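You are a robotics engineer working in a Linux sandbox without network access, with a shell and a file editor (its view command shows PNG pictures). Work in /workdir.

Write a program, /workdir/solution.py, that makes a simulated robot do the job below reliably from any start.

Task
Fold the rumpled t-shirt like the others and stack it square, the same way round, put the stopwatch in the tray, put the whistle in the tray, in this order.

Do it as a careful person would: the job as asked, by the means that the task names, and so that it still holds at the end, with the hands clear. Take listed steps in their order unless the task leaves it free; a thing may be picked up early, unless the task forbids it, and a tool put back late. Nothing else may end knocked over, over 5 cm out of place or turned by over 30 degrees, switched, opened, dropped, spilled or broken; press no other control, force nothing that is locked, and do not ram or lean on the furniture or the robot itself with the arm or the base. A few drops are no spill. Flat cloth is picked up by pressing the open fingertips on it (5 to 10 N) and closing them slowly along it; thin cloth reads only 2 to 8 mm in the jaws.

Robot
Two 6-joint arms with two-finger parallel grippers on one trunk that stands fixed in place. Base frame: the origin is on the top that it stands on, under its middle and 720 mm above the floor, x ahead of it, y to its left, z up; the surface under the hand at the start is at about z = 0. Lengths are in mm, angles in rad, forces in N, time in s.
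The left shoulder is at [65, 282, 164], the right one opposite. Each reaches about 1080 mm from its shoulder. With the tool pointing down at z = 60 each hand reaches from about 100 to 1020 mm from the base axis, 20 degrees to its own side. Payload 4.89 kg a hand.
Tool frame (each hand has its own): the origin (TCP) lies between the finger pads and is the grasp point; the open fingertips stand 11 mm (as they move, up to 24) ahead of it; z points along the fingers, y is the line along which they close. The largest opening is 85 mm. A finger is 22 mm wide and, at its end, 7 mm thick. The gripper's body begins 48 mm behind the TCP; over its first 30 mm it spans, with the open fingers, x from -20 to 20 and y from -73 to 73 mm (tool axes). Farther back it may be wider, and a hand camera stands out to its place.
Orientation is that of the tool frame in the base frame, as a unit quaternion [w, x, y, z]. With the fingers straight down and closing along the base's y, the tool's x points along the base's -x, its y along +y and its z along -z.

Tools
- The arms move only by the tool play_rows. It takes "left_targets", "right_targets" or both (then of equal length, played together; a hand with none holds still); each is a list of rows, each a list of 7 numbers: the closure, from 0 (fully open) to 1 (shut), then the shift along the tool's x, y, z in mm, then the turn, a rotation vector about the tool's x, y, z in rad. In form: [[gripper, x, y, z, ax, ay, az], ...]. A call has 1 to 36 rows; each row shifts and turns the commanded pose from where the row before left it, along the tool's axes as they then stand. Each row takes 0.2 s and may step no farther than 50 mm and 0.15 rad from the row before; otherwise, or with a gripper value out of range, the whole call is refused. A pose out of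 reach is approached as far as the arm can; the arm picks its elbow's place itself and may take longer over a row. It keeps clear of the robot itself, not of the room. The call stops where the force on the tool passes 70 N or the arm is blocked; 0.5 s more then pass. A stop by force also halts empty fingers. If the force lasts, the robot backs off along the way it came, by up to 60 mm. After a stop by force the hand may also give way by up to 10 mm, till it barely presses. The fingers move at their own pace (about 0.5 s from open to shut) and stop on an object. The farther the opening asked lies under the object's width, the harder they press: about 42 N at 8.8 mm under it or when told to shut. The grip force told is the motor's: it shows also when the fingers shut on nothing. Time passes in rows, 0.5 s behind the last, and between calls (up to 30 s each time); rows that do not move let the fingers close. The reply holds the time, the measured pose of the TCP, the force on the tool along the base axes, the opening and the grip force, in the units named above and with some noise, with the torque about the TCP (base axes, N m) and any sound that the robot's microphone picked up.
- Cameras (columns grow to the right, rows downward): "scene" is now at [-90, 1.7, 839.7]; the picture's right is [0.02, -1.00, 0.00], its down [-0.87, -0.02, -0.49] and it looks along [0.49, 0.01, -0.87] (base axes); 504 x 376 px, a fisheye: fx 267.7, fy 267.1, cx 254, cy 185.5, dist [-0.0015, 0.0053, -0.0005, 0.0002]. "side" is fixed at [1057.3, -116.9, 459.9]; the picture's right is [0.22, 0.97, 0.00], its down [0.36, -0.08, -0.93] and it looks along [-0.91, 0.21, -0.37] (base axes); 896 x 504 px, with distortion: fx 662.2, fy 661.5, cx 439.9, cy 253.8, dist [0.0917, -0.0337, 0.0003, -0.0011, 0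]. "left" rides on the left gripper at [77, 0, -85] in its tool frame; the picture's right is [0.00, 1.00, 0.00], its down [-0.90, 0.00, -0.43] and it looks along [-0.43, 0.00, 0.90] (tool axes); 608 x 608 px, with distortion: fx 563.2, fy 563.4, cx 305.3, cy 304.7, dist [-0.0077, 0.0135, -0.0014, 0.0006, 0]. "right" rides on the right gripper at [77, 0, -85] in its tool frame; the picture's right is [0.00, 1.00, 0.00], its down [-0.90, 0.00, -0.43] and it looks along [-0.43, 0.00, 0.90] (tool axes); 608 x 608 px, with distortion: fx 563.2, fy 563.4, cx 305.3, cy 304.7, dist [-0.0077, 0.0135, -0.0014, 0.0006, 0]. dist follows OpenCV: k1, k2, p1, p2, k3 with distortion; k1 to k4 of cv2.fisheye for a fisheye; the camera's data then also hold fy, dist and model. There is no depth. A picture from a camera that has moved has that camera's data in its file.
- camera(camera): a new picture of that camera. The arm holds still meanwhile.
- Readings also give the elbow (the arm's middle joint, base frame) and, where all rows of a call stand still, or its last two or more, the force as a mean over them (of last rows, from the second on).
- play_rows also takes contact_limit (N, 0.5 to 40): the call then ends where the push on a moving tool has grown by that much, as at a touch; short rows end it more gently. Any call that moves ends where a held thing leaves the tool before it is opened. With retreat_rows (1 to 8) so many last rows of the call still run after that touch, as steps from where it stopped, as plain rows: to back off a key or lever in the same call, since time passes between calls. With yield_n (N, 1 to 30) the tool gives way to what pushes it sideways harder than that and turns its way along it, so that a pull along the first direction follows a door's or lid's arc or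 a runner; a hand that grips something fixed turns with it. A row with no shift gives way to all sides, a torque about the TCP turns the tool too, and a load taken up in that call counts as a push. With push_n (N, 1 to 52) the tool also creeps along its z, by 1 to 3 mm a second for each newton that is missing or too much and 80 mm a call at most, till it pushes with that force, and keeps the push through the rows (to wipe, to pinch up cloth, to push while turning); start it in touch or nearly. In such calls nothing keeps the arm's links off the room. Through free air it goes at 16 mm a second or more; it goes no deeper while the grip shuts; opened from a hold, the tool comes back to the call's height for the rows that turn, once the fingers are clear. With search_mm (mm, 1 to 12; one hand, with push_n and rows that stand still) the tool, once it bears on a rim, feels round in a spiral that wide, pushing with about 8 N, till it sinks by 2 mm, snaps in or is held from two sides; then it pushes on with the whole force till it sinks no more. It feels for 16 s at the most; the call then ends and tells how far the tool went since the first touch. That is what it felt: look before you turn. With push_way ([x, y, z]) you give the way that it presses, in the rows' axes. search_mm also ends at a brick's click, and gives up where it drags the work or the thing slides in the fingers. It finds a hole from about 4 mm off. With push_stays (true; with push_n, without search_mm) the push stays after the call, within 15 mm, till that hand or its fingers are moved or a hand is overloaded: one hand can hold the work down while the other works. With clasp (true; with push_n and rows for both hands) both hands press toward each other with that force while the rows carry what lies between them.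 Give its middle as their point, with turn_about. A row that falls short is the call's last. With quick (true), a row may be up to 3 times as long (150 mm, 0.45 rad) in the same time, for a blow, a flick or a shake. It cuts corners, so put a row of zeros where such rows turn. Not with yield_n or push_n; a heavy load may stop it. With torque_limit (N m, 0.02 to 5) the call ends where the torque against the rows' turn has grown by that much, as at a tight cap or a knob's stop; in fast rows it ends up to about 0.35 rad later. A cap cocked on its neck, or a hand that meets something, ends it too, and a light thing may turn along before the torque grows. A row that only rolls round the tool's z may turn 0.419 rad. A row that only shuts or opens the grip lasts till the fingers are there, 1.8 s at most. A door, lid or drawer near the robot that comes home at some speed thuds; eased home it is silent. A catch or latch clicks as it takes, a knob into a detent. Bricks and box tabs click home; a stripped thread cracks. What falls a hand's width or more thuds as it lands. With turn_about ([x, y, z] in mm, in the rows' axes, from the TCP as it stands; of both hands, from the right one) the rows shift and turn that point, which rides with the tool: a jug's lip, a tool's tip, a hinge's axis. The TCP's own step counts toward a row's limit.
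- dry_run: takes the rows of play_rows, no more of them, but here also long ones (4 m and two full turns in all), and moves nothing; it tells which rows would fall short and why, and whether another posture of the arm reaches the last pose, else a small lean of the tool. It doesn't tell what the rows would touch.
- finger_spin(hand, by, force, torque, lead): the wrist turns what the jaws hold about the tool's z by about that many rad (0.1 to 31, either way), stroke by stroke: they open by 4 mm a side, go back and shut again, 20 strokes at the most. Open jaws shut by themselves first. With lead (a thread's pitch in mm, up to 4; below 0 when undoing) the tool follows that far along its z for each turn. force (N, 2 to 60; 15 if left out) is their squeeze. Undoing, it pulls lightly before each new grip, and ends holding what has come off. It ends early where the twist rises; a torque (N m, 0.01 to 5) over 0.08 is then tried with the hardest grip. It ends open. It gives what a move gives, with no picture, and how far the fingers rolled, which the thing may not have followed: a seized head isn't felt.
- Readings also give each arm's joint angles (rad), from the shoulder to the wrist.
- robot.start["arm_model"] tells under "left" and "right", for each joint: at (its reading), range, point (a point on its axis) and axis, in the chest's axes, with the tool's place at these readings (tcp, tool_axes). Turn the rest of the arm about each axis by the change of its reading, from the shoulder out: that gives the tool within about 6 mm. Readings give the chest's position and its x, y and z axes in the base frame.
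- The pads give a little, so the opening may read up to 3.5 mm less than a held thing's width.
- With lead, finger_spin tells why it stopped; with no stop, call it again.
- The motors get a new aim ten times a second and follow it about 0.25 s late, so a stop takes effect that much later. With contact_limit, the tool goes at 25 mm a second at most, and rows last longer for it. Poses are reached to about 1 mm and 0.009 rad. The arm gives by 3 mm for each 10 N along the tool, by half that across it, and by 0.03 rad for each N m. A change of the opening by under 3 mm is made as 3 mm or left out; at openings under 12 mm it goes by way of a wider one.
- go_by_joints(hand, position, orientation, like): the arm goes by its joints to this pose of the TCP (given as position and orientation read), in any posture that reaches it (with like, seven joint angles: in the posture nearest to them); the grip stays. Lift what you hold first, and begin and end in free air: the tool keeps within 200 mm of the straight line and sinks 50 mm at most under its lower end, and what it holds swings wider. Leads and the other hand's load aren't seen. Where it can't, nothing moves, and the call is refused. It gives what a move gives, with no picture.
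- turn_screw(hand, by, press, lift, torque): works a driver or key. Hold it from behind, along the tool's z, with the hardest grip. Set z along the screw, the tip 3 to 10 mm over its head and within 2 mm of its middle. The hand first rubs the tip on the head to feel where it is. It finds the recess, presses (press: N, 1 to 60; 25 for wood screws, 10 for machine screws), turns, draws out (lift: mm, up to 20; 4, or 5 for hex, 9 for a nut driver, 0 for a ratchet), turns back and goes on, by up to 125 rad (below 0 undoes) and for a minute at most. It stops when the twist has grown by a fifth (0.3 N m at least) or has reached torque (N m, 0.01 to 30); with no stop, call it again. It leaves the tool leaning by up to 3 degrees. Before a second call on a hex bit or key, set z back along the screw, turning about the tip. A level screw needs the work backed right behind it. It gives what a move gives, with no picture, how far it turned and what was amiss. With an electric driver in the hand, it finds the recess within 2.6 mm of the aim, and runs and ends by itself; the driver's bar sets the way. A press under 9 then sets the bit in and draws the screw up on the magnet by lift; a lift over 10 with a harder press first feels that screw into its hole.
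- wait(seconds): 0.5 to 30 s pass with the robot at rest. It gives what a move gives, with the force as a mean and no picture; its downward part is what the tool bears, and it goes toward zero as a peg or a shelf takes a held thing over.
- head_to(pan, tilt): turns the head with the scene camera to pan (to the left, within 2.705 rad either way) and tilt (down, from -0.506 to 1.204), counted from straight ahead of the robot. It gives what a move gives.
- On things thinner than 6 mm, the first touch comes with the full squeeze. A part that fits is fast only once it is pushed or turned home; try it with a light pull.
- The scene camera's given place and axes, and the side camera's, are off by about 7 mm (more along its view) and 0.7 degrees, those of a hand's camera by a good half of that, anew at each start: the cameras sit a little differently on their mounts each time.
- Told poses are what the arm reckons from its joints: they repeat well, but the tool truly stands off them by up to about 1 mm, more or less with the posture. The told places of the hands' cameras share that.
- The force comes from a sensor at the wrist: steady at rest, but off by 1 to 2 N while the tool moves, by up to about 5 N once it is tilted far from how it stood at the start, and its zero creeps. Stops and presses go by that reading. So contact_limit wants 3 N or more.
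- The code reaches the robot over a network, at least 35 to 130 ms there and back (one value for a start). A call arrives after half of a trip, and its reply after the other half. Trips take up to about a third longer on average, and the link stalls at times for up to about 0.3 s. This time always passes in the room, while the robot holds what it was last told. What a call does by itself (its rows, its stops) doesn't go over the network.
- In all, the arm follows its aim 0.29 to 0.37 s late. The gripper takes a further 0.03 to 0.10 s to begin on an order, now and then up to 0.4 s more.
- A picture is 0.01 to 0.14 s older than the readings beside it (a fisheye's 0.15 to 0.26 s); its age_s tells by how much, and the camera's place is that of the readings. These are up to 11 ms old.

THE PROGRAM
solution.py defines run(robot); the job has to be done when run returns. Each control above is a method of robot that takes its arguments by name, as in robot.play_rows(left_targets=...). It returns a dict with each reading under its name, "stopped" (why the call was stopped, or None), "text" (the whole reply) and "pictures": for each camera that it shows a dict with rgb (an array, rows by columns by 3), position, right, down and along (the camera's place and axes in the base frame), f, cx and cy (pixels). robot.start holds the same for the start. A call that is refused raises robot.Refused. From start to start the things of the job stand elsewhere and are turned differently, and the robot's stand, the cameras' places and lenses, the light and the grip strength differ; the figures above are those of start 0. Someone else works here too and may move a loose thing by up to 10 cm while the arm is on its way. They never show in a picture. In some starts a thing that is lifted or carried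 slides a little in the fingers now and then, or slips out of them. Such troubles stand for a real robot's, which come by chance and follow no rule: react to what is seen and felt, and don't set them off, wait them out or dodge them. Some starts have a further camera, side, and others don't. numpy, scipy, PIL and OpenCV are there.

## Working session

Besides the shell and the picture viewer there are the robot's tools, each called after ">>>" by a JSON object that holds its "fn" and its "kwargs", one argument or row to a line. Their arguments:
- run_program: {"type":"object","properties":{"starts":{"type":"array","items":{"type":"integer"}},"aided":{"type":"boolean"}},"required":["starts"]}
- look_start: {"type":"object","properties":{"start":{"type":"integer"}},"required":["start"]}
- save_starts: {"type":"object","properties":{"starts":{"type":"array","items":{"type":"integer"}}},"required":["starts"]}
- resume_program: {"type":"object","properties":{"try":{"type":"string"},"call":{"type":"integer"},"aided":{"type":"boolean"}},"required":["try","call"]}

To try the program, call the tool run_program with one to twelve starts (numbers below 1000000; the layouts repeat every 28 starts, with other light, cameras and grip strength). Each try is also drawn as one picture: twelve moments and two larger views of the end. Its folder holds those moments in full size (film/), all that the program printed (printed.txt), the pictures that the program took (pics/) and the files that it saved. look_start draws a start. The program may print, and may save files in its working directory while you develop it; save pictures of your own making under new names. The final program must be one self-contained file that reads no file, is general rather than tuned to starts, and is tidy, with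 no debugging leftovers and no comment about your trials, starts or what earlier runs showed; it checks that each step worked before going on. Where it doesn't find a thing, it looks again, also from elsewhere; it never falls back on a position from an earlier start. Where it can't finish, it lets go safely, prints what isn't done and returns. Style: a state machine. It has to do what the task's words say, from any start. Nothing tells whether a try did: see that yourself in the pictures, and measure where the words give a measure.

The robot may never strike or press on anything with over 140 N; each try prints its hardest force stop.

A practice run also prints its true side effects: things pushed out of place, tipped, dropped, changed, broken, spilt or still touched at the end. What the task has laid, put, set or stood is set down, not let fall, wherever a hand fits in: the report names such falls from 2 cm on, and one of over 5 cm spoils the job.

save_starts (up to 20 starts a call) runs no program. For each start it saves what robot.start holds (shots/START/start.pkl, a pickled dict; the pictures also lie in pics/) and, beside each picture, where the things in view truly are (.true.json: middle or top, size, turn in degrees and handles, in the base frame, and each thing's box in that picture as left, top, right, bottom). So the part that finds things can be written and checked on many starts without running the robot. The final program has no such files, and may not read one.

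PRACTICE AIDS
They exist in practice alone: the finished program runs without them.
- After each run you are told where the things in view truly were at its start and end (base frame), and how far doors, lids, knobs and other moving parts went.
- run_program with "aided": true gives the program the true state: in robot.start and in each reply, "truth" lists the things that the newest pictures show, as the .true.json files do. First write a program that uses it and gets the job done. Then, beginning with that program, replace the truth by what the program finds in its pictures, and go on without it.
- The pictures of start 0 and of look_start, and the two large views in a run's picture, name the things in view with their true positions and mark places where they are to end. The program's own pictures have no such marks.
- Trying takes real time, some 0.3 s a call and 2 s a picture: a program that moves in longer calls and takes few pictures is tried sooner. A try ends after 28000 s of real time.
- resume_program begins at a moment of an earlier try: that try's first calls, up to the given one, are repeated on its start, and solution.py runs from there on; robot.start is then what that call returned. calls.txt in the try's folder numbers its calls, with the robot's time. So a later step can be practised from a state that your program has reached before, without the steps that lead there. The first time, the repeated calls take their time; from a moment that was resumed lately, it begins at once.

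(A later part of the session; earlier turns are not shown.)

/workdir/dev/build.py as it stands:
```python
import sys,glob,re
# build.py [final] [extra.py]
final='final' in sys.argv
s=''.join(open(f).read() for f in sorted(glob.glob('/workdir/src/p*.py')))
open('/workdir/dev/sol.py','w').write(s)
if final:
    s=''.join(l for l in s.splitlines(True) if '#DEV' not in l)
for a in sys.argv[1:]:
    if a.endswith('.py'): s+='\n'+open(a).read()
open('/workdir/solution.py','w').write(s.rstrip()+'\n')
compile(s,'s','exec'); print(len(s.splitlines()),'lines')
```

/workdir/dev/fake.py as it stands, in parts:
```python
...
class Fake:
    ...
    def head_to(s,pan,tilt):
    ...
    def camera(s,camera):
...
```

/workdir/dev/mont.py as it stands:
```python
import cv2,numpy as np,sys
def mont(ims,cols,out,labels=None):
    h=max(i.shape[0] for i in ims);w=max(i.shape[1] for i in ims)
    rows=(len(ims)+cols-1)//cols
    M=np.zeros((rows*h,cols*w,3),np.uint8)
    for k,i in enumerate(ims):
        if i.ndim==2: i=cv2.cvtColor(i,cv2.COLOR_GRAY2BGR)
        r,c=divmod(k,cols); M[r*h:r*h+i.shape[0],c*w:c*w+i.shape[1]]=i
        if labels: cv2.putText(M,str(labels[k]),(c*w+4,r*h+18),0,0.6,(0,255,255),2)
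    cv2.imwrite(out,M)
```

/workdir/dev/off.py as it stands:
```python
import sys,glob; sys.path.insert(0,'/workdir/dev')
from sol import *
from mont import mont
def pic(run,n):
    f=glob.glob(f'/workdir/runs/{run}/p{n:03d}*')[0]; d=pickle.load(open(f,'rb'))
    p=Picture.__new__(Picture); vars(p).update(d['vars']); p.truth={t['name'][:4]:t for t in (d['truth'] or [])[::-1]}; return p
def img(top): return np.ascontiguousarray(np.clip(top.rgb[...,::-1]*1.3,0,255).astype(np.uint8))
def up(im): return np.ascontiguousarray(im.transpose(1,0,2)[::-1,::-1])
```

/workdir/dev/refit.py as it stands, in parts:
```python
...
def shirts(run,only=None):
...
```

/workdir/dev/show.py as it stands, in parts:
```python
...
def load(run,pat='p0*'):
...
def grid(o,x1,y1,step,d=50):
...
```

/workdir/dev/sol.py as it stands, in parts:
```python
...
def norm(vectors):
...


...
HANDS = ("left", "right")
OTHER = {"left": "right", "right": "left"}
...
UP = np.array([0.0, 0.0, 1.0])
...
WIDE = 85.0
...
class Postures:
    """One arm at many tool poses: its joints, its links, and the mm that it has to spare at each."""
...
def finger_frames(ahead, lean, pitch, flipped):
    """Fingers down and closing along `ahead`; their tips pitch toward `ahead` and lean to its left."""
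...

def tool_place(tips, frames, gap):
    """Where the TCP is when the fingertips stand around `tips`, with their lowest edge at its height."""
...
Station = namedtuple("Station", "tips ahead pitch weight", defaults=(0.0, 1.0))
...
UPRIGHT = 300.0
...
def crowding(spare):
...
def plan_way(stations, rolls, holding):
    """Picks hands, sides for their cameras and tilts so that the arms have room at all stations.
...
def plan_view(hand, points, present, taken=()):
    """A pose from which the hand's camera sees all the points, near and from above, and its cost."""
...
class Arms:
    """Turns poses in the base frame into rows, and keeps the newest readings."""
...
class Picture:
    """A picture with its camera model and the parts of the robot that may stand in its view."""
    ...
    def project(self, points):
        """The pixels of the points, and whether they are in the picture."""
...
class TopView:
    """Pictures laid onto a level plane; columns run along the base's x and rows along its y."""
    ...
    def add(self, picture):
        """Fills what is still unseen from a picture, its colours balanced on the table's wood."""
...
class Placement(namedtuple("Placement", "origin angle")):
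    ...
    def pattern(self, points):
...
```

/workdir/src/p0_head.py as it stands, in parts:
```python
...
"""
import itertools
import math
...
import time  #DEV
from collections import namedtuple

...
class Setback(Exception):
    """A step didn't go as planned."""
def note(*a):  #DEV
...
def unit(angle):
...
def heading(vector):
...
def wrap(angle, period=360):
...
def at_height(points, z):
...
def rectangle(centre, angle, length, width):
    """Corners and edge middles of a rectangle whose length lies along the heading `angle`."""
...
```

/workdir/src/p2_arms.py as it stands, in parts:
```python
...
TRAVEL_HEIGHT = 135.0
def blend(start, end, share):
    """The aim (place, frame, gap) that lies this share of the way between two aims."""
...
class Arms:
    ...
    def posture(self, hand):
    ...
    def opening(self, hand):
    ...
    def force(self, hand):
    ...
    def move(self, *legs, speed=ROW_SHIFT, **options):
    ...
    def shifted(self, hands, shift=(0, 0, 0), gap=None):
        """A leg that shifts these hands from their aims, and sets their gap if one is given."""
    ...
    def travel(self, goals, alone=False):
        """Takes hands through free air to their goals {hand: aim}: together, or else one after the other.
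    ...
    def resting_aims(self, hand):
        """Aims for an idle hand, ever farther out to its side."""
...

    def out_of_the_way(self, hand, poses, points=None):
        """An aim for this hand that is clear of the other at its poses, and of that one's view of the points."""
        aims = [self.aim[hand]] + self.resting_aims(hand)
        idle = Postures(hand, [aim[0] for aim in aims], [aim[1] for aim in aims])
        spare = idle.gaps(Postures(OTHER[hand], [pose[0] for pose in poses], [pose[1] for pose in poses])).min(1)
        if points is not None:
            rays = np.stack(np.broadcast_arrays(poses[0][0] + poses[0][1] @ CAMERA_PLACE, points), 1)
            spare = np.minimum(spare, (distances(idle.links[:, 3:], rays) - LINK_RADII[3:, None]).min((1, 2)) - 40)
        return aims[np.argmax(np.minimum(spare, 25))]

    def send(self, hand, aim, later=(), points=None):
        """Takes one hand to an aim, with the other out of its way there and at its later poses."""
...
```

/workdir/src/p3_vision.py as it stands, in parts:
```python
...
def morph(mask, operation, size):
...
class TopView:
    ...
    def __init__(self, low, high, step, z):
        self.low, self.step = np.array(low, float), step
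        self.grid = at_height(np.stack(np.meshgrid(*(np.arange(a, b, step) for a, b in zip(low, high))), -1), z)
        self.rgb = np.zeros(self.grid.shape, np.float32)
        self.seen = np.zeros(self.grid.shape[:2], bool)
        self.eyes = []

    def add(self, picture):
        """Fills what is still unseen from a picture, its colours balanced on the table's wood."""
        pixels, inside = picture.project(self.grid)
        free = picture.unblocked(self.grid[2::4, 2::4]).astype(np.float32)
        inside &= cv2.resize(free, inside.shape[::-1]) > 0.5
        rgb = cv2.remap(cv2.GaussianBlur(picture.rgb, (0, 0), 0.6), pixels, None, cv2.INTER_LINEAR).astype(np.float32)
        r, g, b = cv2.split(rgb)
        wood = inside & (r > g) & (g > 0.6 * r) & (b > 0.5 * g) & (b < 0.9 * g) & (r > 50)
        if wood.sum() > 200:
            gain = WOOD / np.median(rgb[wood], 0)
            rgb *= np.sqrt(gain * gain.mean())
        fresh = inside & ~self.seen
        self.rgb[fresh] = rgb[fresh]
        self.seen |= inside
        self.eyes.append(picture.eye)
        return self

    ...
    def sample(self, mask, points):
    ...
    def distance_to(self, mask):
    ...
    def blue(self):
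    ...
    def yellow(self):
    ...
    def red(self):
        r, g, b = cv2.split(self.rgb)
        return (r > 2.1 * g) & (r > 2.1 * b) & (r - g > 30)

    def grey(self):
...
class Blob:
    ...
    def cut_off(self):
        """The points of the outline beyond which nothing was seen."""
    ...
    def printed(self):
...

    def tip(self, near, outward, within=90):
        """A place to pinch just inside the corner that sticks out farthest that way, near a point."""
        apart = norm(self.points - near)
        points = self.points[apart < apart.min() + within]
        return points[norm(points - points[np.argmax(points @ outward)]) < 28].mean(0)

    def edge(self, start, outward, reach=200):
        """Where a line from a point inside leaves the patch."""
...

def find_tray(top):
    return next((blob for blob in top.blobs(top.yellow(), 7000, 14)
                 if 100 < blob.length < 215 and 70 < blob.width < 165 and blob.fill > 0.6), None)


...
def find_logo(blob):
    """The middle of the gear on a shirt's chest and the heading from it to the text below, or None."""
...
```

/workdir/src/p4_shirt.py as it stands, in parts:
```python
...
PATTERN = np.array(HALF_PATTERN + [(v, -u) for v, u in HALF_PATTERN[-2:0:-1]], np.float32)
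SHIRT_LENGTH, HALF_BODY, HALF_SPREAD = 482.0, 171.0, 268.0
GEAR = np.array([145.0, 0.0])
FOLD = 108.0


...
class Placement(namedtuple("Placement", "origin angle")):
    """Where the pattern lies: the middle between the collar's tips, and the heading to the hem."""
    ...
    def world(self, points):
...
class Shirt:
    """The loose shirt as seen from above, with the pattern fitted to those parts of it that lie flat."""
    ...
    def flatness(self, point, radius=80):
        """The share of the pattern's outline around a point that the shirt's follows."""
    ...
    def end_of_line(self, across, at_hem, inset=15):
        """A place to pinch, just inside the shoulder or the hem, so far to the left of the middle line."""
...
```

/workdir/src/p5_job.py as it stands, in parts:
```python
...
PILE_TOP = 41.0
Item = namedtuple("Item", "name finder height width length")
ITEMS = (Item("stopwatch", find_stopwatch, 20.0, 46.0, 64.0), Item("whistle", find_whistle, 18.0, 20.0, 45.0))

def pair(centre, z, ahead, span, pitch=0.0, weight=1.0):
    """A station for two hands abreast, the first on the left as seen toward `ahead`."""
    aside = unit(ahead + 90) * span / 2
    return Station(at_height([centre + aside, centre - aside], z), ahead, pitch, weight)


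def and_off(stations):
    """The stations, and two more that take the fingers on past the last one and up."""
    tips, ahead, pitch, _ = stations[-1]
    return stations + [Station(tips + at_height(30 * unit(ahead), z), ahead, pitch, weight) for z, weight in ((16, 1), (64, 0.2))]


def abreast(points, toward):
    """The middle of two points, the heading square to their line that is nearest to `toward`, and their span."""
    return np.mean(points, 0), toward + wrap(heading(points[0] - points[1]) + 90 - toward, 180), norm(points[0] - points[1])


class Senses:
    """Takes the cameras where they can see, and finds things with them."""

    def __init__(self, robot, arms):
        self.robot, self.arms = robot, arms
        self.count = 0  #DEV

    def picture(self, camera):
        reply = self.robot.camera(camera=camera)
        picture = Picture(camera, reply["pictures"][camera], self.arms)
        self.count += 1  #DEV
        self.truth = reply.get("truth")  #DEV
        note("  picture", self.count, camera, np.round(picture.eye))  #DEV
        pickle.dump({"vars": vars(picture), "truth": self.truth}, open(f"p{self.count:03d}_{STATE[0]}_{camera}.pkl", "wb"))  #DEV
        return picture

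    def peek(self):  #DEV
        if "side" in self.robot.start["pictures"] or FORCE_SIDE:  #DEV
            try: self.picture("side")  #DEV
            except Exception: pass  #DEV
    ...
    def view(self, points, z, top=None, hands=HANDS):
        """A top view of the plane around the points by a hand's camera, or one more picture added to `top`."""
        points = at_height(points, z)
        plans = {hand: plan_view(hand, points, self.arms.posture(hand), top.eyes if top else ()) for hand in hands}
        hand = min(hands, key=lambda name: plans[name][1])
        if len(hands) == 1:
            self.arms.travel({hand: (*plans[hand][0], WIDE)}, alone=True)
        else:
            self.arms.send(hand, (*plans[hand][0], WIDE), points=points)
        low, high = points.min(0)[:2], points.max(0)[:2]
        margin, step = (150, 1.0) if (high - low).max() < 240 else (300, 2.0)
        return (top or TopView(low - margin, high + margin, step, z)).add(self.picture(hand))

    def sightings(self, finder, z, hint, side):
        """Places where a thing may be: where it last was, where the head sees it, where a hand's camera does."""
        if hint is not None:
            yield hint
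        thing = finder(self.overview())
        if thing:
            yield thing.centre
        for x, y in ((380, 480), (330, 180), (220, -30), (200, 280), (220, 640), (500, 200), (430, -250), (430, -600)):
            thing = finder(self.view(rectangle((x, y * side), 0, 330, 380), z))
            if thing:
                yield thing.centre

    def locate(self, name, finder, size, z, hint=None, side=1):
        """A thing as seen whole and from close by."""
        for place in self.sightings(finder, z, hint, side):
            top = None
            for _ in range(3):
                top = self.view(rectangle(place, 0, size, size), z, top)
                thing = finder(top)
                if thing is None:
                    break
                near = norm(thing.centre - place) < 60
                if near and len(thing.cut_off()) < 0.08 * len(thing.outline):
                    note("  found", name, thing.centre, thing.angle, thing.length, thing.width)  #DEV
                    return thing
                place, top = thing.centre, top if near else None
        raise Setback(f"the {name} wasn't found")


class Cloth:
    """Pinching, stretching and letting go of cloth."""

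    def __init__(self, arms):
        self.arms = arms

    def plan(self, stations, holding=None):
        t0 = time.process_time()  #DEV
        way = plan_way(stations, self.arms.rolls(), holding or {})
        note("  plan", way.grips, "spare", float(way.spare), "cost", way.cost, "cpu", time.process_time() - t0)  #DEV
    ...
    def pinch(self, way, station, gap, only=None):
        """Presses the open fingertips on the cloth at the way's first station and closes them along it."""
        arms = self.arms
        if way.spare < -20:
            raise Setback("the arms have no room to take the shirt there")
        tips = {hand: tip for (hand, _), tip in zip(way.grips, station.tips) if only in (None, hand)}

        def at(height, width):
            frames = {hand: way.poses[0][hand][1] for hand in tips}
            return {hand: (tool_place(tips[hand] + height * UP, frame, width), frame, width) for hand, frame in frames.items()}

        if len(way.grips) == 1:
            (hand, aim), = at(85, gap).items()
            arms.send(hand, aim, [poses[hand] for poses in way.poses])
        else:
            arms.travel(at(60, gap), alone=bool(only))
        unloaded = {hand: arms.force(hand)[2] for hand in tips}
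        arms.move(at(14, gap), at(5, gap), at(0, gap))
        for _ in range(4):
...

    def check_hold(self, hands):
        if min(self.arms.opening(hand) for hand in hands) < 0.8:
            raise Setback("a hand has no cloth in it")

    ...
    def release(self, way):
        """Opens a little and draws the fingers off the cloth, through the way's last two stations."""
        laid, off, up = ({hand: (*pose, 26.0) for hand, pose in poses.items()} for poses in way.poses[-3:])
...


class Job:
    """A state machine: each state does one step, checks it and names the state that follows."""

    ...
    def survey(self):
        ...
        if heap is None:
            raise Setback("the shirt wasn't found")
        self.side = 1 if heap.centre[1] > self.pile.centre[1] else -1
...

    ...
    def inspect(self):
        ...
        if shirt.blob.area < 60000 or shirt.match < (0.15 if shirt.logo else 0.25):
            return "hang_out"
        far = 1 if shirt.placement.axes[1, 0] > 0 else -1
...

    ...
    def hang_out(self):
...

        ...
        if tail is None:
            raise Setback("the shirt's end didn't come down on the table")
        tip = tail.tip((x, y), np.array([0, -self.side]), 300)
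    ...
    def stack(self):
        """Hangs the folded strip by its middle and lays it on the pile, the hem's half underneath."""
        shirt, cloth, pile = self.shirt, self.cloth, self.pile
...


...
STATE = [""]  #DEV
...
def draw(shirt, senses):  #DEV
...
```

```bash
cd /workdir; cat runs/01[45]*/log.txt | grep -v picture | cut -c1-250; X0=400 X1=896 python3 dev/v.py '01[45]' 'p*.pkl' 400
```

```text
  plan (('left', 1), ('right', 0)) spare 16.9 cost 9.69 cpu 1.12
  rows 12 t 217.9 | l [470.0, -121.0, 84.0] [-0.6, -0.6, 0.9] 50.5 | r [612.0, -121.0, 84.0] [-0.1, -0.1, -1.1] 50.5
  rows 3 t 219.2 | l [470.0, -122.0, 26.0] [0.0, 0.0, 7.3] 50.8 | r [612.0, -121.0, 26.0] [-1.2, -0.4, 4.0] 50.5
  rows 7 t 226.9 | l [469.0, -122.0, 30.0] [0.4, -0.6, 3.3] 6.9 | r [613.0, -121.0, 30.0] [-0.2, 0.6, -0.1] 6.3
  rows 23 t 232.3 | l [410.0, 324.0, 330.0] [0.3, -0.7, 0.8] 6.3 | r [414.0, 194.0, 331.0] [-0.1, -0.6, -0.9] 6.3
  T hang hem apart 140.62 [[425, 186, 90], [438, 326, 88], [408, 265, 146], [426, 248, 163]] [380.0, 260.0, 82.0] 331.0 [[479.0, 348.0, 95.0], [345.0, 361.0, 113.0], [368.0, 160.0, 110.0], [451.0, 164.0, 114.0]]
  rows 16 t 238.1 | l [655.0, 340.0, 79.0] [1.4, -0.8, 0.1] 5.3 | r [652.0, 186.0, 82.0] [-1.0, 0.9, -1.0] 6.3
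  rows 6 t 240.2 | l [684.0, 341.0, 143.0] [1.2, 0.9, -0.4] 26.1 | r [672.0, 191.0, 146.0] [-0.3, 0.1, -0.8] 26.4
  T end hem apart 199.93 [[458, 176, 45], [476, 375, 38], [489, 311, 46], [512, 251, 54]] [418.0, 261.0, 43.0] 83.0 [[655.0, 156.0, 67.0], [642.0, 377.0, 63.0], [437.0, 376.0, 63.0], [443.0, 142.0, 49.0]]
  rows 9 t 243.2 | l [543.0, 234.0, 374.0] [0.6, -0.2, -0.3] 85.1 | r [380.0, -64.0, 258.0] [0.3, 0.6, -0.6] 26.4
  plan (('left', 1), ('right', 0)) spare 17.21 cost 12.63 cpu 1.03
  rows 12 t 216.8 | l [479.0, -121.0, 85.0] [-0.3, -0.7, 1.5] 50.5 | r [599.0, -121.0, 84.0] [-0.4, 0.5, -0.7] 50.5
  rows 3 t 218.2 | l [480.0, -122.0, 27.0] [-1.2, -0.4, 6.1] 50.8 | r [599.0, -121.0, 26.0] [-1.4, 0.1, 4.6] 50.8
  rows 7 t 226.7 | l [478.0, -122.0, 31.0] [0.0, -1.1, 2.9] 6.3 | r [600.0, -121.0, 30.0] [0.7, -0.1, 0.6] 7.6
  rows 23 t 232.1 | l [416.0, 323.0, 332.0] [0.3, -1.7, 0.1] 5.3 | r [414.0, 195.0, 330.0] [-0.4, 0.2, -0.8] 7.6
  T hang hem apart 149.12 [[433, 183, 90], [427, 332, 89], [418, 276, 155], [411, 254, 161]] [376.0, 266.0, 82.0] 329.0 [[465.0, 165.0, 91.0], [464.0, 357.0, 90.0], [336.0, 346.0, 120.0], [372.0, 153.0, 131.0]]
  rows 15 t 237.0 | l [656.0, 331.0, 80.0] [0.9, 0.3, 0.1] 5.0 | r [652.0, 200.0, 82.0] [-0.9, -0.1, -1.1] 7.3
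  rows 5 t 238.8 | l [685.0, 326.0, 144.0] [0.7, 0.7, -0.1] 26.1 | r [677.0, 200.0, 147.0] [-0.3, -0.9, -0.7] 26.4
  T end hem apart 152.92 [[465, 182, 43], [477, 333, 64], [516, 288, 48], [492, 245, 52]] [416.0, 266.0, 43.0] 86.0 [[651.0, 160.0, 59.0], [644.0, 377.0, 59.0], [426.0, 356.0, 59.0], [452.0, 138.0, 48.0]]
  rows 9 t 241.6 | l [543.0, 234.0, 374.0] [0.7, -0.7, -0.9] 85.1 | r [382.0, -64.0, 258.0] [-0.1, -0.1, -0.4] 26.4
8
```

View /workdir/v/a.png

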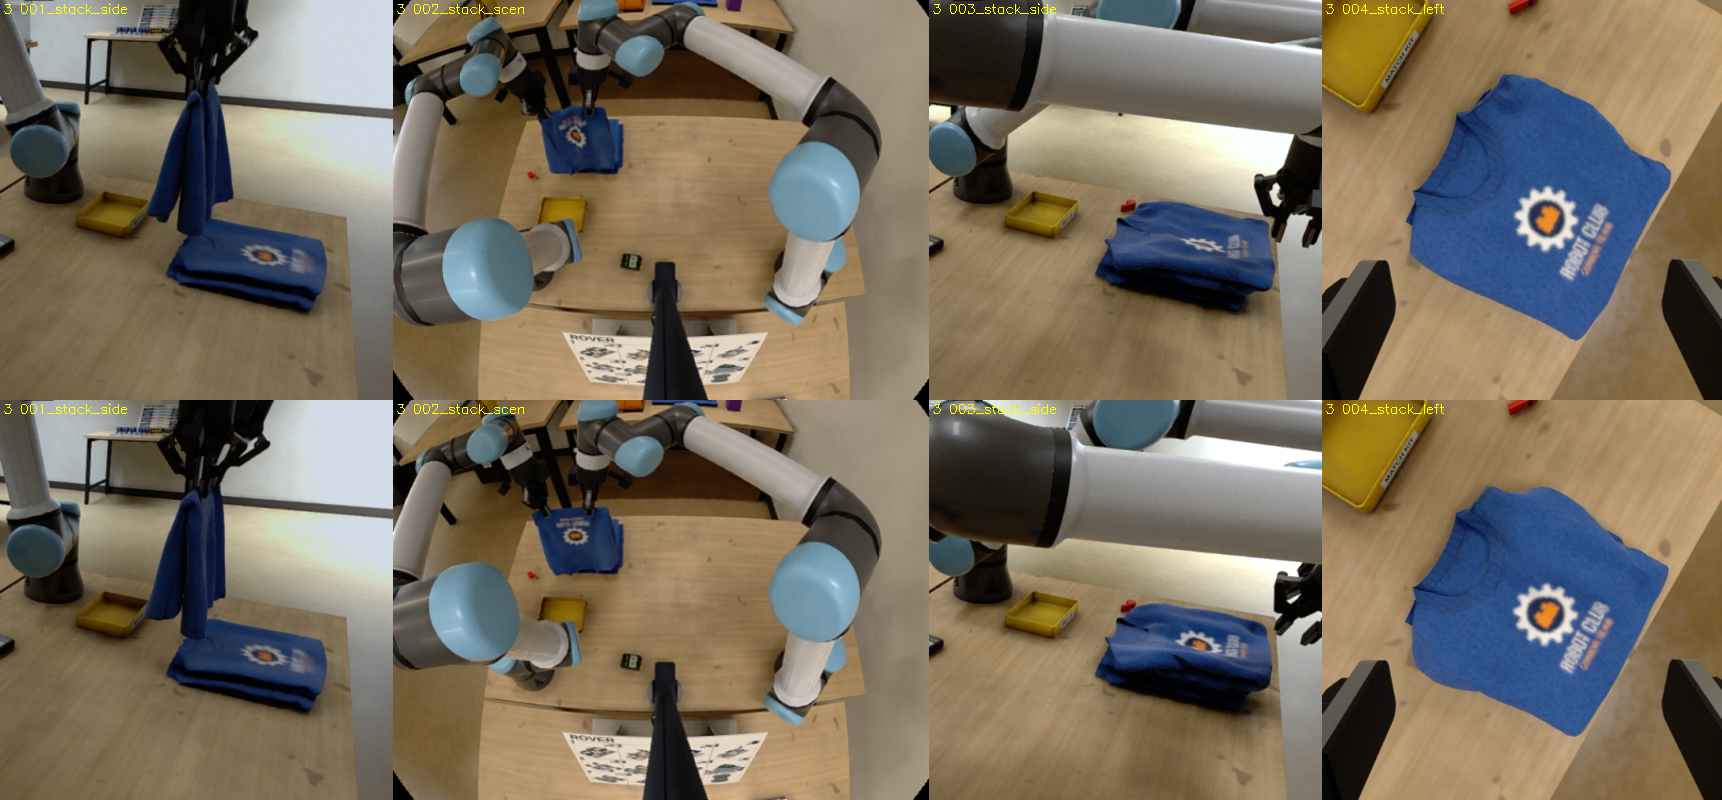

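```bash
cd /workdir && cat > /tmp/c.py <<'E'
import sys; sys.path.insert(0,'/workdir/dev')
from refit import *
ims=[]
for st,n,state,s,p in shirts('012'):
    if n in (9,25):
        K=np.array(p.truth['rump']['own_corners'])[:,:2]
        print(st,n,np.round(s.placement.pattern(K)).astype(int).tolist(), norm(K[0]-K[1]).round())
for st in (0,1,3,7,8,12,21,23):
    p=pic(f'012_start{st}',6); K=np.array(p.truth['rump']['own_corners']); im=np.ascontiguousarray(p.rgb[...,::-1])
    for k in p.project(K[:2])[0]: cv2.circle(im,(int(k[0]),int(k[1])),7,(0,0,255),2)
    h=pic(f'012_start{st}',5).truth.get('rump'); print(st,'hang',h and np.array(h['own_corners']).astype(int).tolist(),'laid',K[:2].astype(int).tolist())
    ims.append(cv2.resize(im,(400,400)))
mont(ims,4,'v/a.png')
E
python3 /tmp/c.py
```

```text
0 9 [[34, 105], [270, 241], [111, 258], [112, -265]] 272.0
1 9 [[78, 119], [340, 165], [124, 251], [113, -273]] 266.0
12 9 [[-11, 98], [246, 195], [118, 255], [114, -272]] 275.0
21 9 [[56, 116], [324, 187], [120, 256], [103, -266]] 278.0
23 9 [[-14, 99], [256, 176], [115, 251], [103, -273]] 281.0
3 9 [[56, 119], [326, 220], [116, 254], [121, -268]] 289.0
3 25 [[486, 6], [470, 133], [134, -23], [124, 32]] 128.0
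7 9 [[24, 106], [263, 228], [118, 256], [125, -272]] 269.0
8 9 [[1, 97], [240, 219], [115, 258], [113, -272]] 268.0
0 hang [[478, 52, 289], [502, 12, 123], [421, -24, 171], [453, -18, 681]] laid [[485, -167, 6], [511, -68, 2]]
1 hang [[480, 49, 290], [504, 17, 126], [447, -31, 170], [456, -10, 677]] laid [[458, -143, 16], [508, -27, 2]]
3 hang [[506, 145, 288], [497, 101, 123], [398, 126, 168], [459, 95, 676]] laid [[517, -17, 28], [477, 48, 2]]
7 hang [[484, 261, 289], [498, 177, 126], [371, 195, 172], [461, 210, 673]] laid [[481, 74, 7], [473, 168, 2]]
8 hang [[445, 23, 285], [469, -30, 124], [395, 19, 167], [454, -21, 681]] laid [[466, -166, 4], [481, -82, 2]]
12 hang [[478, -126, 284], [509, -176, 123], [406, -154, 167], [458, -161, 682]] laid [[535, -271, 29], [479, -221, 2]]
21 hang [[437, -32, 298], [511, -79, 133], [420, -134, 179], [460, -103, 679]] laid [[452, -225, 11], [527, -147, 2]]
23 hang [[470, -81, 305], [496, -133, 140], [401, -111, 183], [462, -133, 673]] laid [[465, -307, 1], [485, -182, 2]]
```

View /workdir/v/a.png

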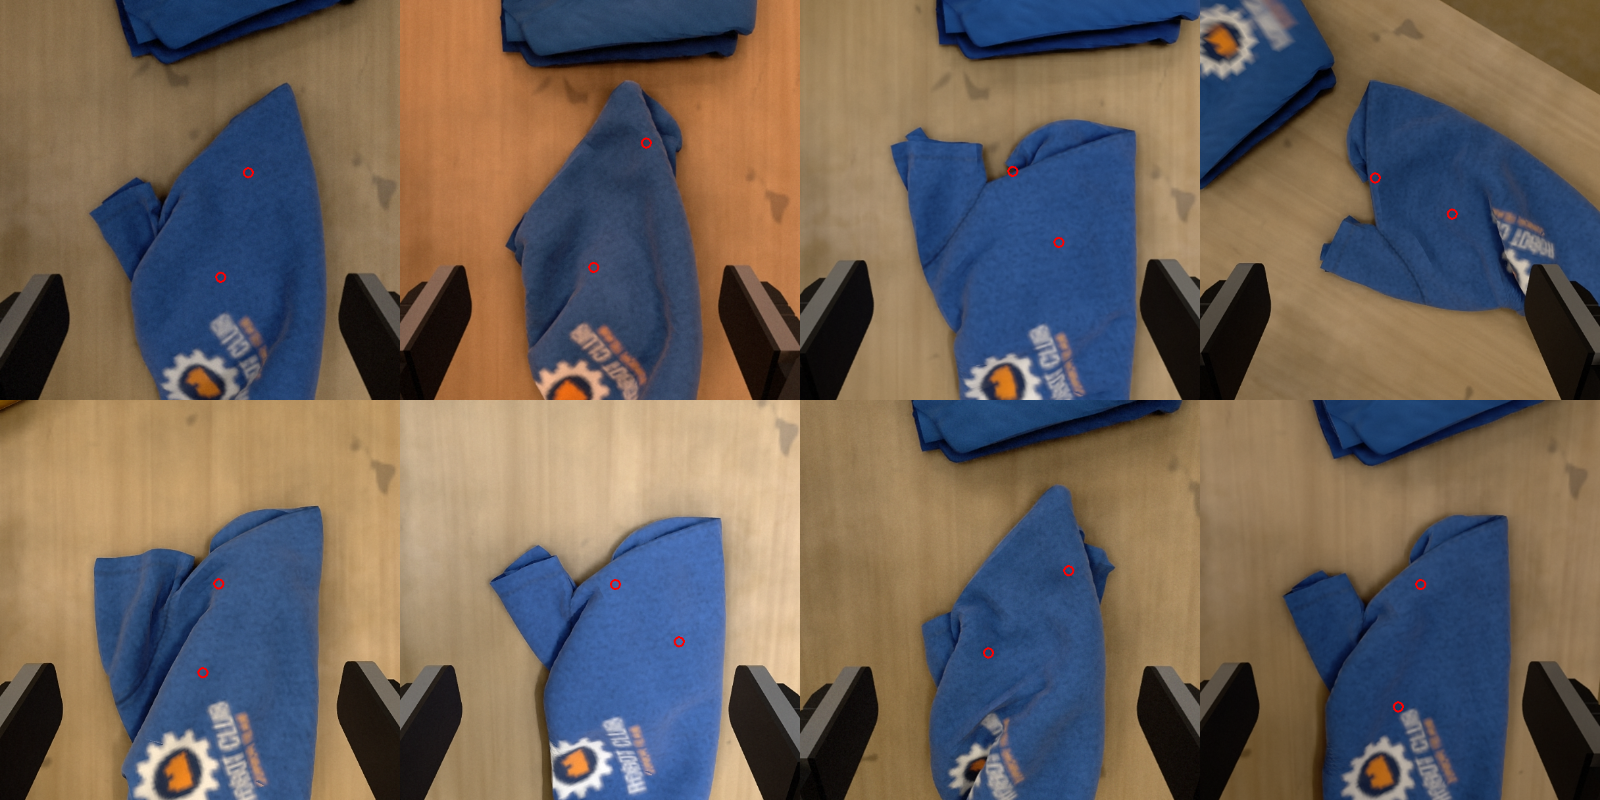

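```bash
cd /workdir && ls shots shots/2/pics shots/16/pics; cat > /tmp/c.py <<'E'
import sys,json; sys.path.insert(0,'/workdir/dev')
from off import *
class R: pass
ims=[]
for s in (2,16):
    r=R(); r.start=pickle.load(open(f'shots/{s}/start.pkl','rb')); a=Arms(r)
    for c in ('scene','side'):
        if c in r.start['pictures']:
            im=r.start['pictures'][c]['rgb'][...,::-1]; ims.append(cv2.resize(im,(im.shape[1]*500//im.shape[0],500)))
    print(s,r.start['head pan, tilt'],[(t['name'][:8],t.get('centre',t.get('top')),t.get('yaw')) for t in json.load(open(f'shots/{s}/pics/000_scene.true.json'))['things']])
mont(ims,2,'v/a.png')
for s in range(28):
    r=R(); r.start=pickle.load(open(f'shots/{s}/start.pkl','rb')); a=Arms(r)
    top=TopView((400,-700),(900,700),3,0).add(Picture('scene',r.start['pictures']['scene'],a))
    L=np.log(top.rgb+5); d=np.abs(L[:,4:]-L[:,:-4]).sum(-1); ok=top.seen[:,4:]&top.seen[:,:-4]
    m=np.array([np.median(d[ok[:,i],i]) if ok[:,i].sum()>30 else 0 for i in range(d.shape[1])])
    o=np.argsort(-m); print(s,406+3*o[0],m[o[0]].round(2),[(406+3*int(i),float(m[i].round(2))) for i in o if abs(i-o[0])>6][0],end=' | ')
E
python3 /tmp/c.py
```

```text
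shots:
0
1
10
11
12
13
14
15
16
17
18
19
2
20
21
22
23
24
25
26
27
3
4
5
6
7
8
9

shots/16/pics:
000_left.json
000_left.png
000_left.true.json
000_right.json
000_right.png
000_right.true.json
000_scene.json
000_scene.png
000_scene.true.json
000_side.json
000_side.png
000_side.true.json

shots/2/pics:
000_left.json
000_left.png
000_left.true.json
000_right.json
000_right.png
000_right.true.json
000_scene.json
000_scene.png
000_scene.true.json
000_side.json
000_side.png
000_side.true.json
2 [0.014, 0.991] [('rumpled ', [207.0, 187.0, 26.0], None), ('stopwatc', [253.0, -133.0, 10.0], -4.0), ('match tr', [304.0, -290.0, 4.0], -92.0), ('whistle', [301.0, -439.0, 9.0], -87.0), ('leaflet', [727.0, 50.0, 133.0], 90.0)]
16 [-0.171, 1.201] [('rumpled ', [279.0, 210.0, 26.0], None), ('stopwatc', [384.0, -50.0, 10.0], 116.0), ('match tr', [369.0, -330.0, 4.0], 172.0), ('whistle', [419.0, -178.0, 9.0], -115.0), ('tray', [369.0, -330.0, 15.0], 172.0), ('leaflet', [777.0, 100.0, 133.0], 90.0)]
0 799 1.53 (685, 1.2200000286102295) | 1 697 1.14 (805, 0.41999998688697815) | 2 598 2.45 (619, 0.5899999737739563) | 3 808 1.46 (706, 1.2899999618530273) | 4 688 0.97 (790, 0.7900000214576721) | 5 667 1.04 (790, 0.47999998927116394) | 6 688 1.19 (796, 0.3400000035762787) | 7 706 1.03 (805, 0.8600000143051147) | 8 697 1.18 (793, 0.9599999785423279) | 9 691 1.14 (823, 0.8100000023841858) | 10 697 1.2 (796, 0.28999999165534973) | 11 697 1.18 (823, 0.800000011920929) | 12 811 1.48 (703, 0.9399999976158142) | 13 697 0.96 (799, 0.41999998688697815) | 14 694 1.05 (799, 0.7799999713897705) | 15 688 1.4 (778, 0.41999998688697815) | 16 670 2.72 (691, 0.7099999785423279) | 17 664 1.2 (406, 0.1899999976158142) | 18 691 1.24 (793, 0.6000000238418579) | 19 676 1.24 (793, 0.38999998569488525) | 20 685 1.06 (787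, 1.0099999904632568) | 21 676 1.16 (778, 0.4099999964237213) | 22 694 1.53 (814, 0.5400000214576721) | 23 775 0.9 (670, 0.6800000071525574) | 24 673 1.06 (769, 0.28999999165534973) | 25 688 0.9 (814, 0.5400000214576721) | 26 697 1.11 (802, 0.6700000166893005) | 27 694 1.16 (799, 0.4699999988079071) | 
```

View /workdir/v/a.png

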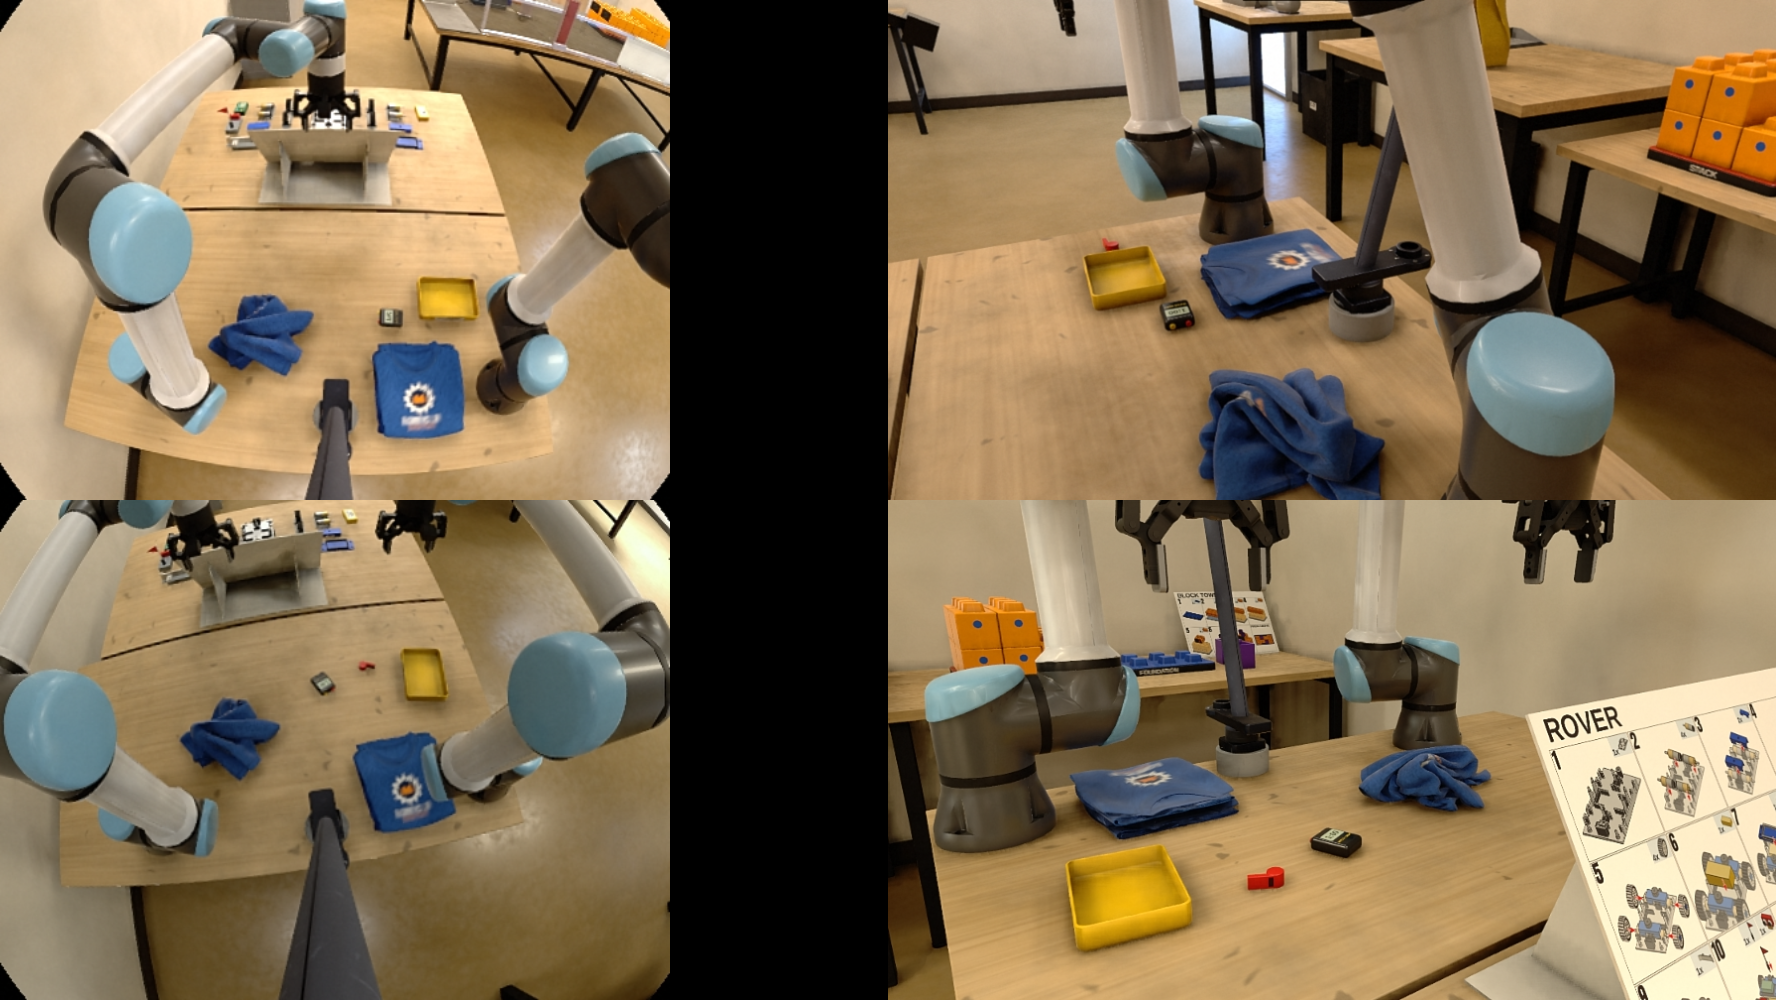

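```bash
cd /workdir && git init -q 2>/dev/null; cp -r src src_012 && python3 - <<'E'
s=open('src/p5_job.py').read()
dev=s[s.index('#DEV\n#DEV\nSTATE'):]
open('src/p9_dev.py','w').write(dev+'''import os, random  #DEV
VAR = {k: random.SystemRandom().choice(v) for k, v in dict(twist=(0, -70, 70), fold=((98, 98), (102, 90), (95, 95)), top=(0, 0, 1)).items()}  #DEV
def truth(job, tag):  #DEV
    for t in job.senses.truth or []:  #DEV
        if "rumpled" in t["name"]:  #DEV
            K = np.array(t["own_corners"]); note("  T", tag, "hem apart", float(norm(K[0] - K[1])), K.astype(int).tolist(), t["neck"], t["top_z"], t["corners"])  #DEV
''')
E
rm -rf .git src/p5_job.py
cat > src/p5_skills.py <<'E'

# ---------------------------------------------------------------- looking and handling

TABLE_LOW, TABLE_HIGH = np.array([-70.0, -800.0]), np.array([860.0, 800.0])
PILE_TOP, PILE_LENGTH, PILE_WIDTH = 41.0, 244.0, 215.0


def pair(centre, z, ahead, span, pitch=0.0, weight=1.0):
    """A station for two hands abreast, the first on the left as seen toward `ahead`."""
    aside = unit(ahead + 90) * span / 2
    return Station(at_height([centre + aside, centre - aside], z), ahead, pitch, weight)


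def and_off(stations):
    """The stations, and two more that take the fingers on past the last one and up."""
    tips, ahead, pitch, _ = stations[-1]
    return stations + [Station(tips + at_height(30 * unit(ahead), z), ahead, pitch, weight)
                       for z, weight in ((16, 1), (64, 0.2))]


def abreast(points, toward):
    """The middle of two points, the heading square to their line that is nearest to `toward`, and their span."""
    line = points[0] - points[1]
    return np.mean(points, 0), toward + wrap(heading(line) + 90 - toward, 180), norm(line)


class Laying(namedtuple("Laying", "end ahead depth span pitch", defaults=(0.0,))):
    """Cloth that hangs `depth` below two hands is laid down behind them while they go `ahead` to `end`."""

    def lifting(self, points, toward):
        """Stations from a pinch at two points to where the laying begins."""
        centre, start, apart = abreast(points, toward)
        shift, turn = self.end - (self.depth + 20) * unit(self.ahead) - centre, wrap(self.ahead - start)
        return [pair(centre, 0, start, apart, 0, UPRIGHT)] + [
            pair(centre + shift * share, (self.depth + 40) * rise, start + turn * share,
                 apart + (self.span - apart) * rise, 0, 0.3)
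            for share, rise in ((0.15, 0.3), (0.45, 0.65), (0.75, 0.9), (1, 1))]

    def lowering(self):
        course = ((self.depth + 10, 0.3), (self.depth / 2, 0.5), (22, 2), (0, 4))
        return and_off([pair(self.end - back * unit(self.ahead), max(back, 8), self.ahead, self.span, self.pitch, weight)
                        for back, weight in course])


class Senses:
    """Takes the cameras where they can see, and finds things with them."""

    def __init__(self, robot, arms):
        self.robot, self.arms = robot, arms
        self.table_edge = None
        self.count = 0  #DEV

    def picture(self, camera):
        reply = self.robot.camera(camera=camera)
        self.count += 1  #DEV
        self.truth = reply.get("truth")  #DEV
        note("  picture", self.count, camera)  #DEV
        pickle.dump({"vars": vars(Picture(camera, reply["pictures"][camera], self.arms)), "truth": self.truth}, open(f"p{self.count:03d}_{STATE[0]}_{camera}.pkl", "wb"))  #DEV
        return Picture(camera, reply["pictures"][camera], self.arms)

    def peek(self):  #DEV
        self.picture("side" if "side" in self.robot.start["pictures"] else "scene")  #DEV
#DEV
    def overview(self):
        """The table as the head sees it."""
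        pan, tilt = self.arms.reading["head pan, tilt"]
        if abs(pan) > 0.05 or abs(tilt - 1.1) > 0.05:
            self.arms.reading = self.robot.head_to(pan=0.0, tilt=1.1)
        picture = self.picture("scene")
        self.table_edge = self.table_edge or find_table_edge(TopView((450, -600), (TABLE_HIGH[0], 600), 3.0, 0).add(picture))
        if self.table_edge is None:
            raise Setback("the table's edge wasn't found")
        return TopView(TABLE_LOW, (self.table_edge + 10, TABLE_HIGH[1]), 3.0, 15).add(picture)

    def view(self, points, z, top=None, hands=HANDS):
        """A top view of the plane around the points by a hand's camera, or one more picture added to `top`."""
        points = at_height(points, z)
        plans = {hand: plan_view(hand, points, self.arms.posture(hand), top.eyes if top else ()) for hand in hands}
        hand = min(hands, key=lambda name: plans[name][1])
        if len(hands) == 1:
            self.arms.travel({hand: (*plans[hand][0], WIDE)}, alone=True)
        else:
            self.arms.send(hand, (*plans[hand][0], WIDE), points=points)
        low, high = points.min(0)[:2], points.max(0)[:2]
        margin, step = (150, 1.0) if (high - low).max() < 240 else (300, 2.0)
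        return (top or TopView(low - margin, high + margin, step, z)).add(self.picture(hand))

    def sightings(self, finder, z, hint, side):
        """Places where a thing may be: where it last was, where the head sees it, where a hand's camera does."""
        if hint is not None:
            yield hint
        for arms_aside in (False, True):
            if arms_aside:
                self.arms.rest(3)
            thing = finder(self.overview())
            if thing:
                yield thing.centre
        for x, y in ((380, 480), (330, 180), (220, -30), (200, 280), (220, 640), (500, 200), (430, -250), (430, -600)):
            thing = finder(self.view(rectangle((x, y * side), 0, 330, 380), z))
            if thing:
                yield thing.centre

    def locate(self, name, finder, size, z, hint=None, side=1):
        """A thing as seen whole and from close by."""
        for place in self.sightings(finder, z, hint, side):
            top = None
            for _ in range(3):
                top = self.view(rectangle(place, 0, size, size), z, top)
                thing = finder(top)
                if thing is None or thing.centre[0] > self.table_edge:
                    break
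                near = norm(thing.centre - place) < 60
                if near and len(thing.cut_off()) < 0.08 * len(thing.outline):
                    note("  found", name, thing.centre, thing.angle, thing.length, thing.width)  #DEV
                    return thing
                place, top = thing.centre, top if near else None
        raise Setback(f"the {name} wasn't found")


class Cloth:
    """Pinching, stretching and letting go of cloth."""

    def __init__(self, arms):
        self.arms = arms

    def plan(self, stations, holding=None):
        way = plan_way(stations, self.arms.rolls(), holding or {})  #DEV
        note("  plan", way.grips, "spare", float(way.spare), "cost", way.cost)  #DEV
        return way  #DEV
        return plan_way(stations, self.arms.rolls(), holding or {})

    def pinch(self, way, station, gap, only=None):
        """Presses the open fingertips on the cloth at the way's first station and closes them along it."""
        arms = self.arms
        if way.spare < -20:
            raise Setback("the arms have no room to take the shirt there")
        tips = {hand: np.array(tip) for (hand, _), tip in zip(way.grips, station.tips) if only in (None, hand)}
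        frames = {hand: way.poses[0][hand][1] for hand in tips}

        def at(height, width):
            return {hand: (tool_place(tips[hand] + height * UP, frames[hand], width), frames[hand], width) for hand in tips}

        if len(way.grips) == 1:
            (hand, aim), = at(85, gap).items()
            arms.send(hand, aim, [poses[hand] for poses in way.poses])
        else:
            arms.travel(at(60, gap), alone=bool(only))
        unloaded = {hand: arms.force(hand)[2] for hand in tips}
        arms.move(at(20, gap), at(8, gap), at(3, gap), at(0, gap))
        for _ in range(4):
            missing = {hand: 7.5 - arms.force(hand)[2] + unloaded[hand] for hand in tips}
            if max(map(abs, missing.values())) < 3:
                break
            tips = {hand: tips[hand] - np.clip(0.35 * missing[hand], -8, 3) * UP for hand in tips}
            arms.move(at(0, gap))
        arms.move(*(at(0.3 * k, gap * (1 - k / 5)) for k in range(1, 5)), at(2.3, 0), at(3.4, 0), at(2.3, 0), at(3.4, 0))
        self.check_hold(tips)

    def check_hold(self, hands):
        if min(self.arms.opening(hand) for hand in hands) < 0.8:
            raise Setback("a hand has no cloth in it")

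    def carry(self, poses, **pace):
        self.arms.carry(poses, **pace)
        self.check_hold(poses[0])

    def stretch(self, way, laying, most):
        """Draws the hands apart till the cloth between them begins to pull; gives the laying with that span."""
        hands, apart = [hand for hand, _ in way.grips], at_height(unit(laying.ahead + 90), 0)
        span, pulls = laying.span, []
        while True:
            pulls.append((self.arms.force(hands[1]) - self.arms.force(hands[0])) @ apart / 2)
            if span + 10 > most or pulls[-1] > min(3.2, np.median([0.8] + pulls[:-1]) + 1.4):
                note("  stretch", span, np.array(pulls))  #DEV
                return laying._replace(span=span - np.clip(3 * (pulls[-1] - 1.5), 0, 25))
            self.arms.move({**self.arms.shifted(hands[:1], 10 * apart), **self.arms.shifted(hands[1:], -10 * apart)})
            self.check_hold(hands)
            span += 20

    def lay(self, way, laying):
        way = self.plan(laying.lowering(), dict(enumerate(way.grips)))
        self.carry(way.poses[:-2], speed=36, sway=3)
        self.release(way)

    def release(self, way):
        """Opens a little and draws the fingers off the cloth, through the way's last two stations."""
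        laid, off, up = ({hand: (*pose, 26.0) for hand, pose in poses.items()} for poses in way.poses[-3:])
        self.arms.move(*({hand: blend(laid[hand], off[hand], share) for hand in laid} for share in (0.15, 0.3)), off, up)


Item = namedtuple("Item", "name finder height width length")
ITEMS = (Item("stopwatch", find_stopwatch, 20.0, 46.0, 64.0), Item("whistle", find_whistle, 18.0, 20.0, 45.0))
TRAY_LENGTH, TRAY_WIDTH, TRAY_RIM, TRAY_FLOOR = 160.0, 115.0, 30.0, 4.0
GRIP_HEIGHT = 3.0
Move = namedtuple("Move", "hand frame turn spot cost")


def plan_move(thing, tray, spots, postures):
    """The hand and tool frame to take a thing with, and the turn and spot to set it in the tray with."""
    moves = []
    leans = np.array([0.0, -12, 12, -24, 24, -36, 36])
    for hand, flipped, half_turns, spot in itertools.product(postures, (0, 1), (0, 1), spots):
        turn = wrap(tray.angle - thing.angle + 180 * half_turns)
        costs, rolls = (leans / 15)**2 + abs(turn) / 90 + norm(spot - thing.centre) / 300, []
        for share, z in ((0, 130), (0, GRIP_HEIGHT), (0.5, 50), (1, TRAY_FLOOR), (1, 130)):
            frames = finger_frames(thing.angle + 90 + turn * share, leans, 0, flipped)
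            tips = at_height(thing.centre + (spot - thing.centre) * share, z)
            there = Postures(hand, tool_place(tips, frames, 30), frames)
            costs = costs + crowding(there.spare - 15)
            rolls.append(there.joints[:, 5])
        costs += 500 * (np.abs(np.diff(rolls, axis=0)).max(0) > 2.6) + 0.3 * np.abs(rolls[0] - postures[hand].joints[0, 5])
        frame = finger_frames(thing.angle + 90, leans[np.argmin(costs)], 0, flipped)
        moves.append(Move(hand, frame, turn, spot, costs.min()))
    return min(moves, key=lambda move: move.cost)
E
cat > src/p6_job.py <<'E'

# ---------------------------------------------------------------- the job

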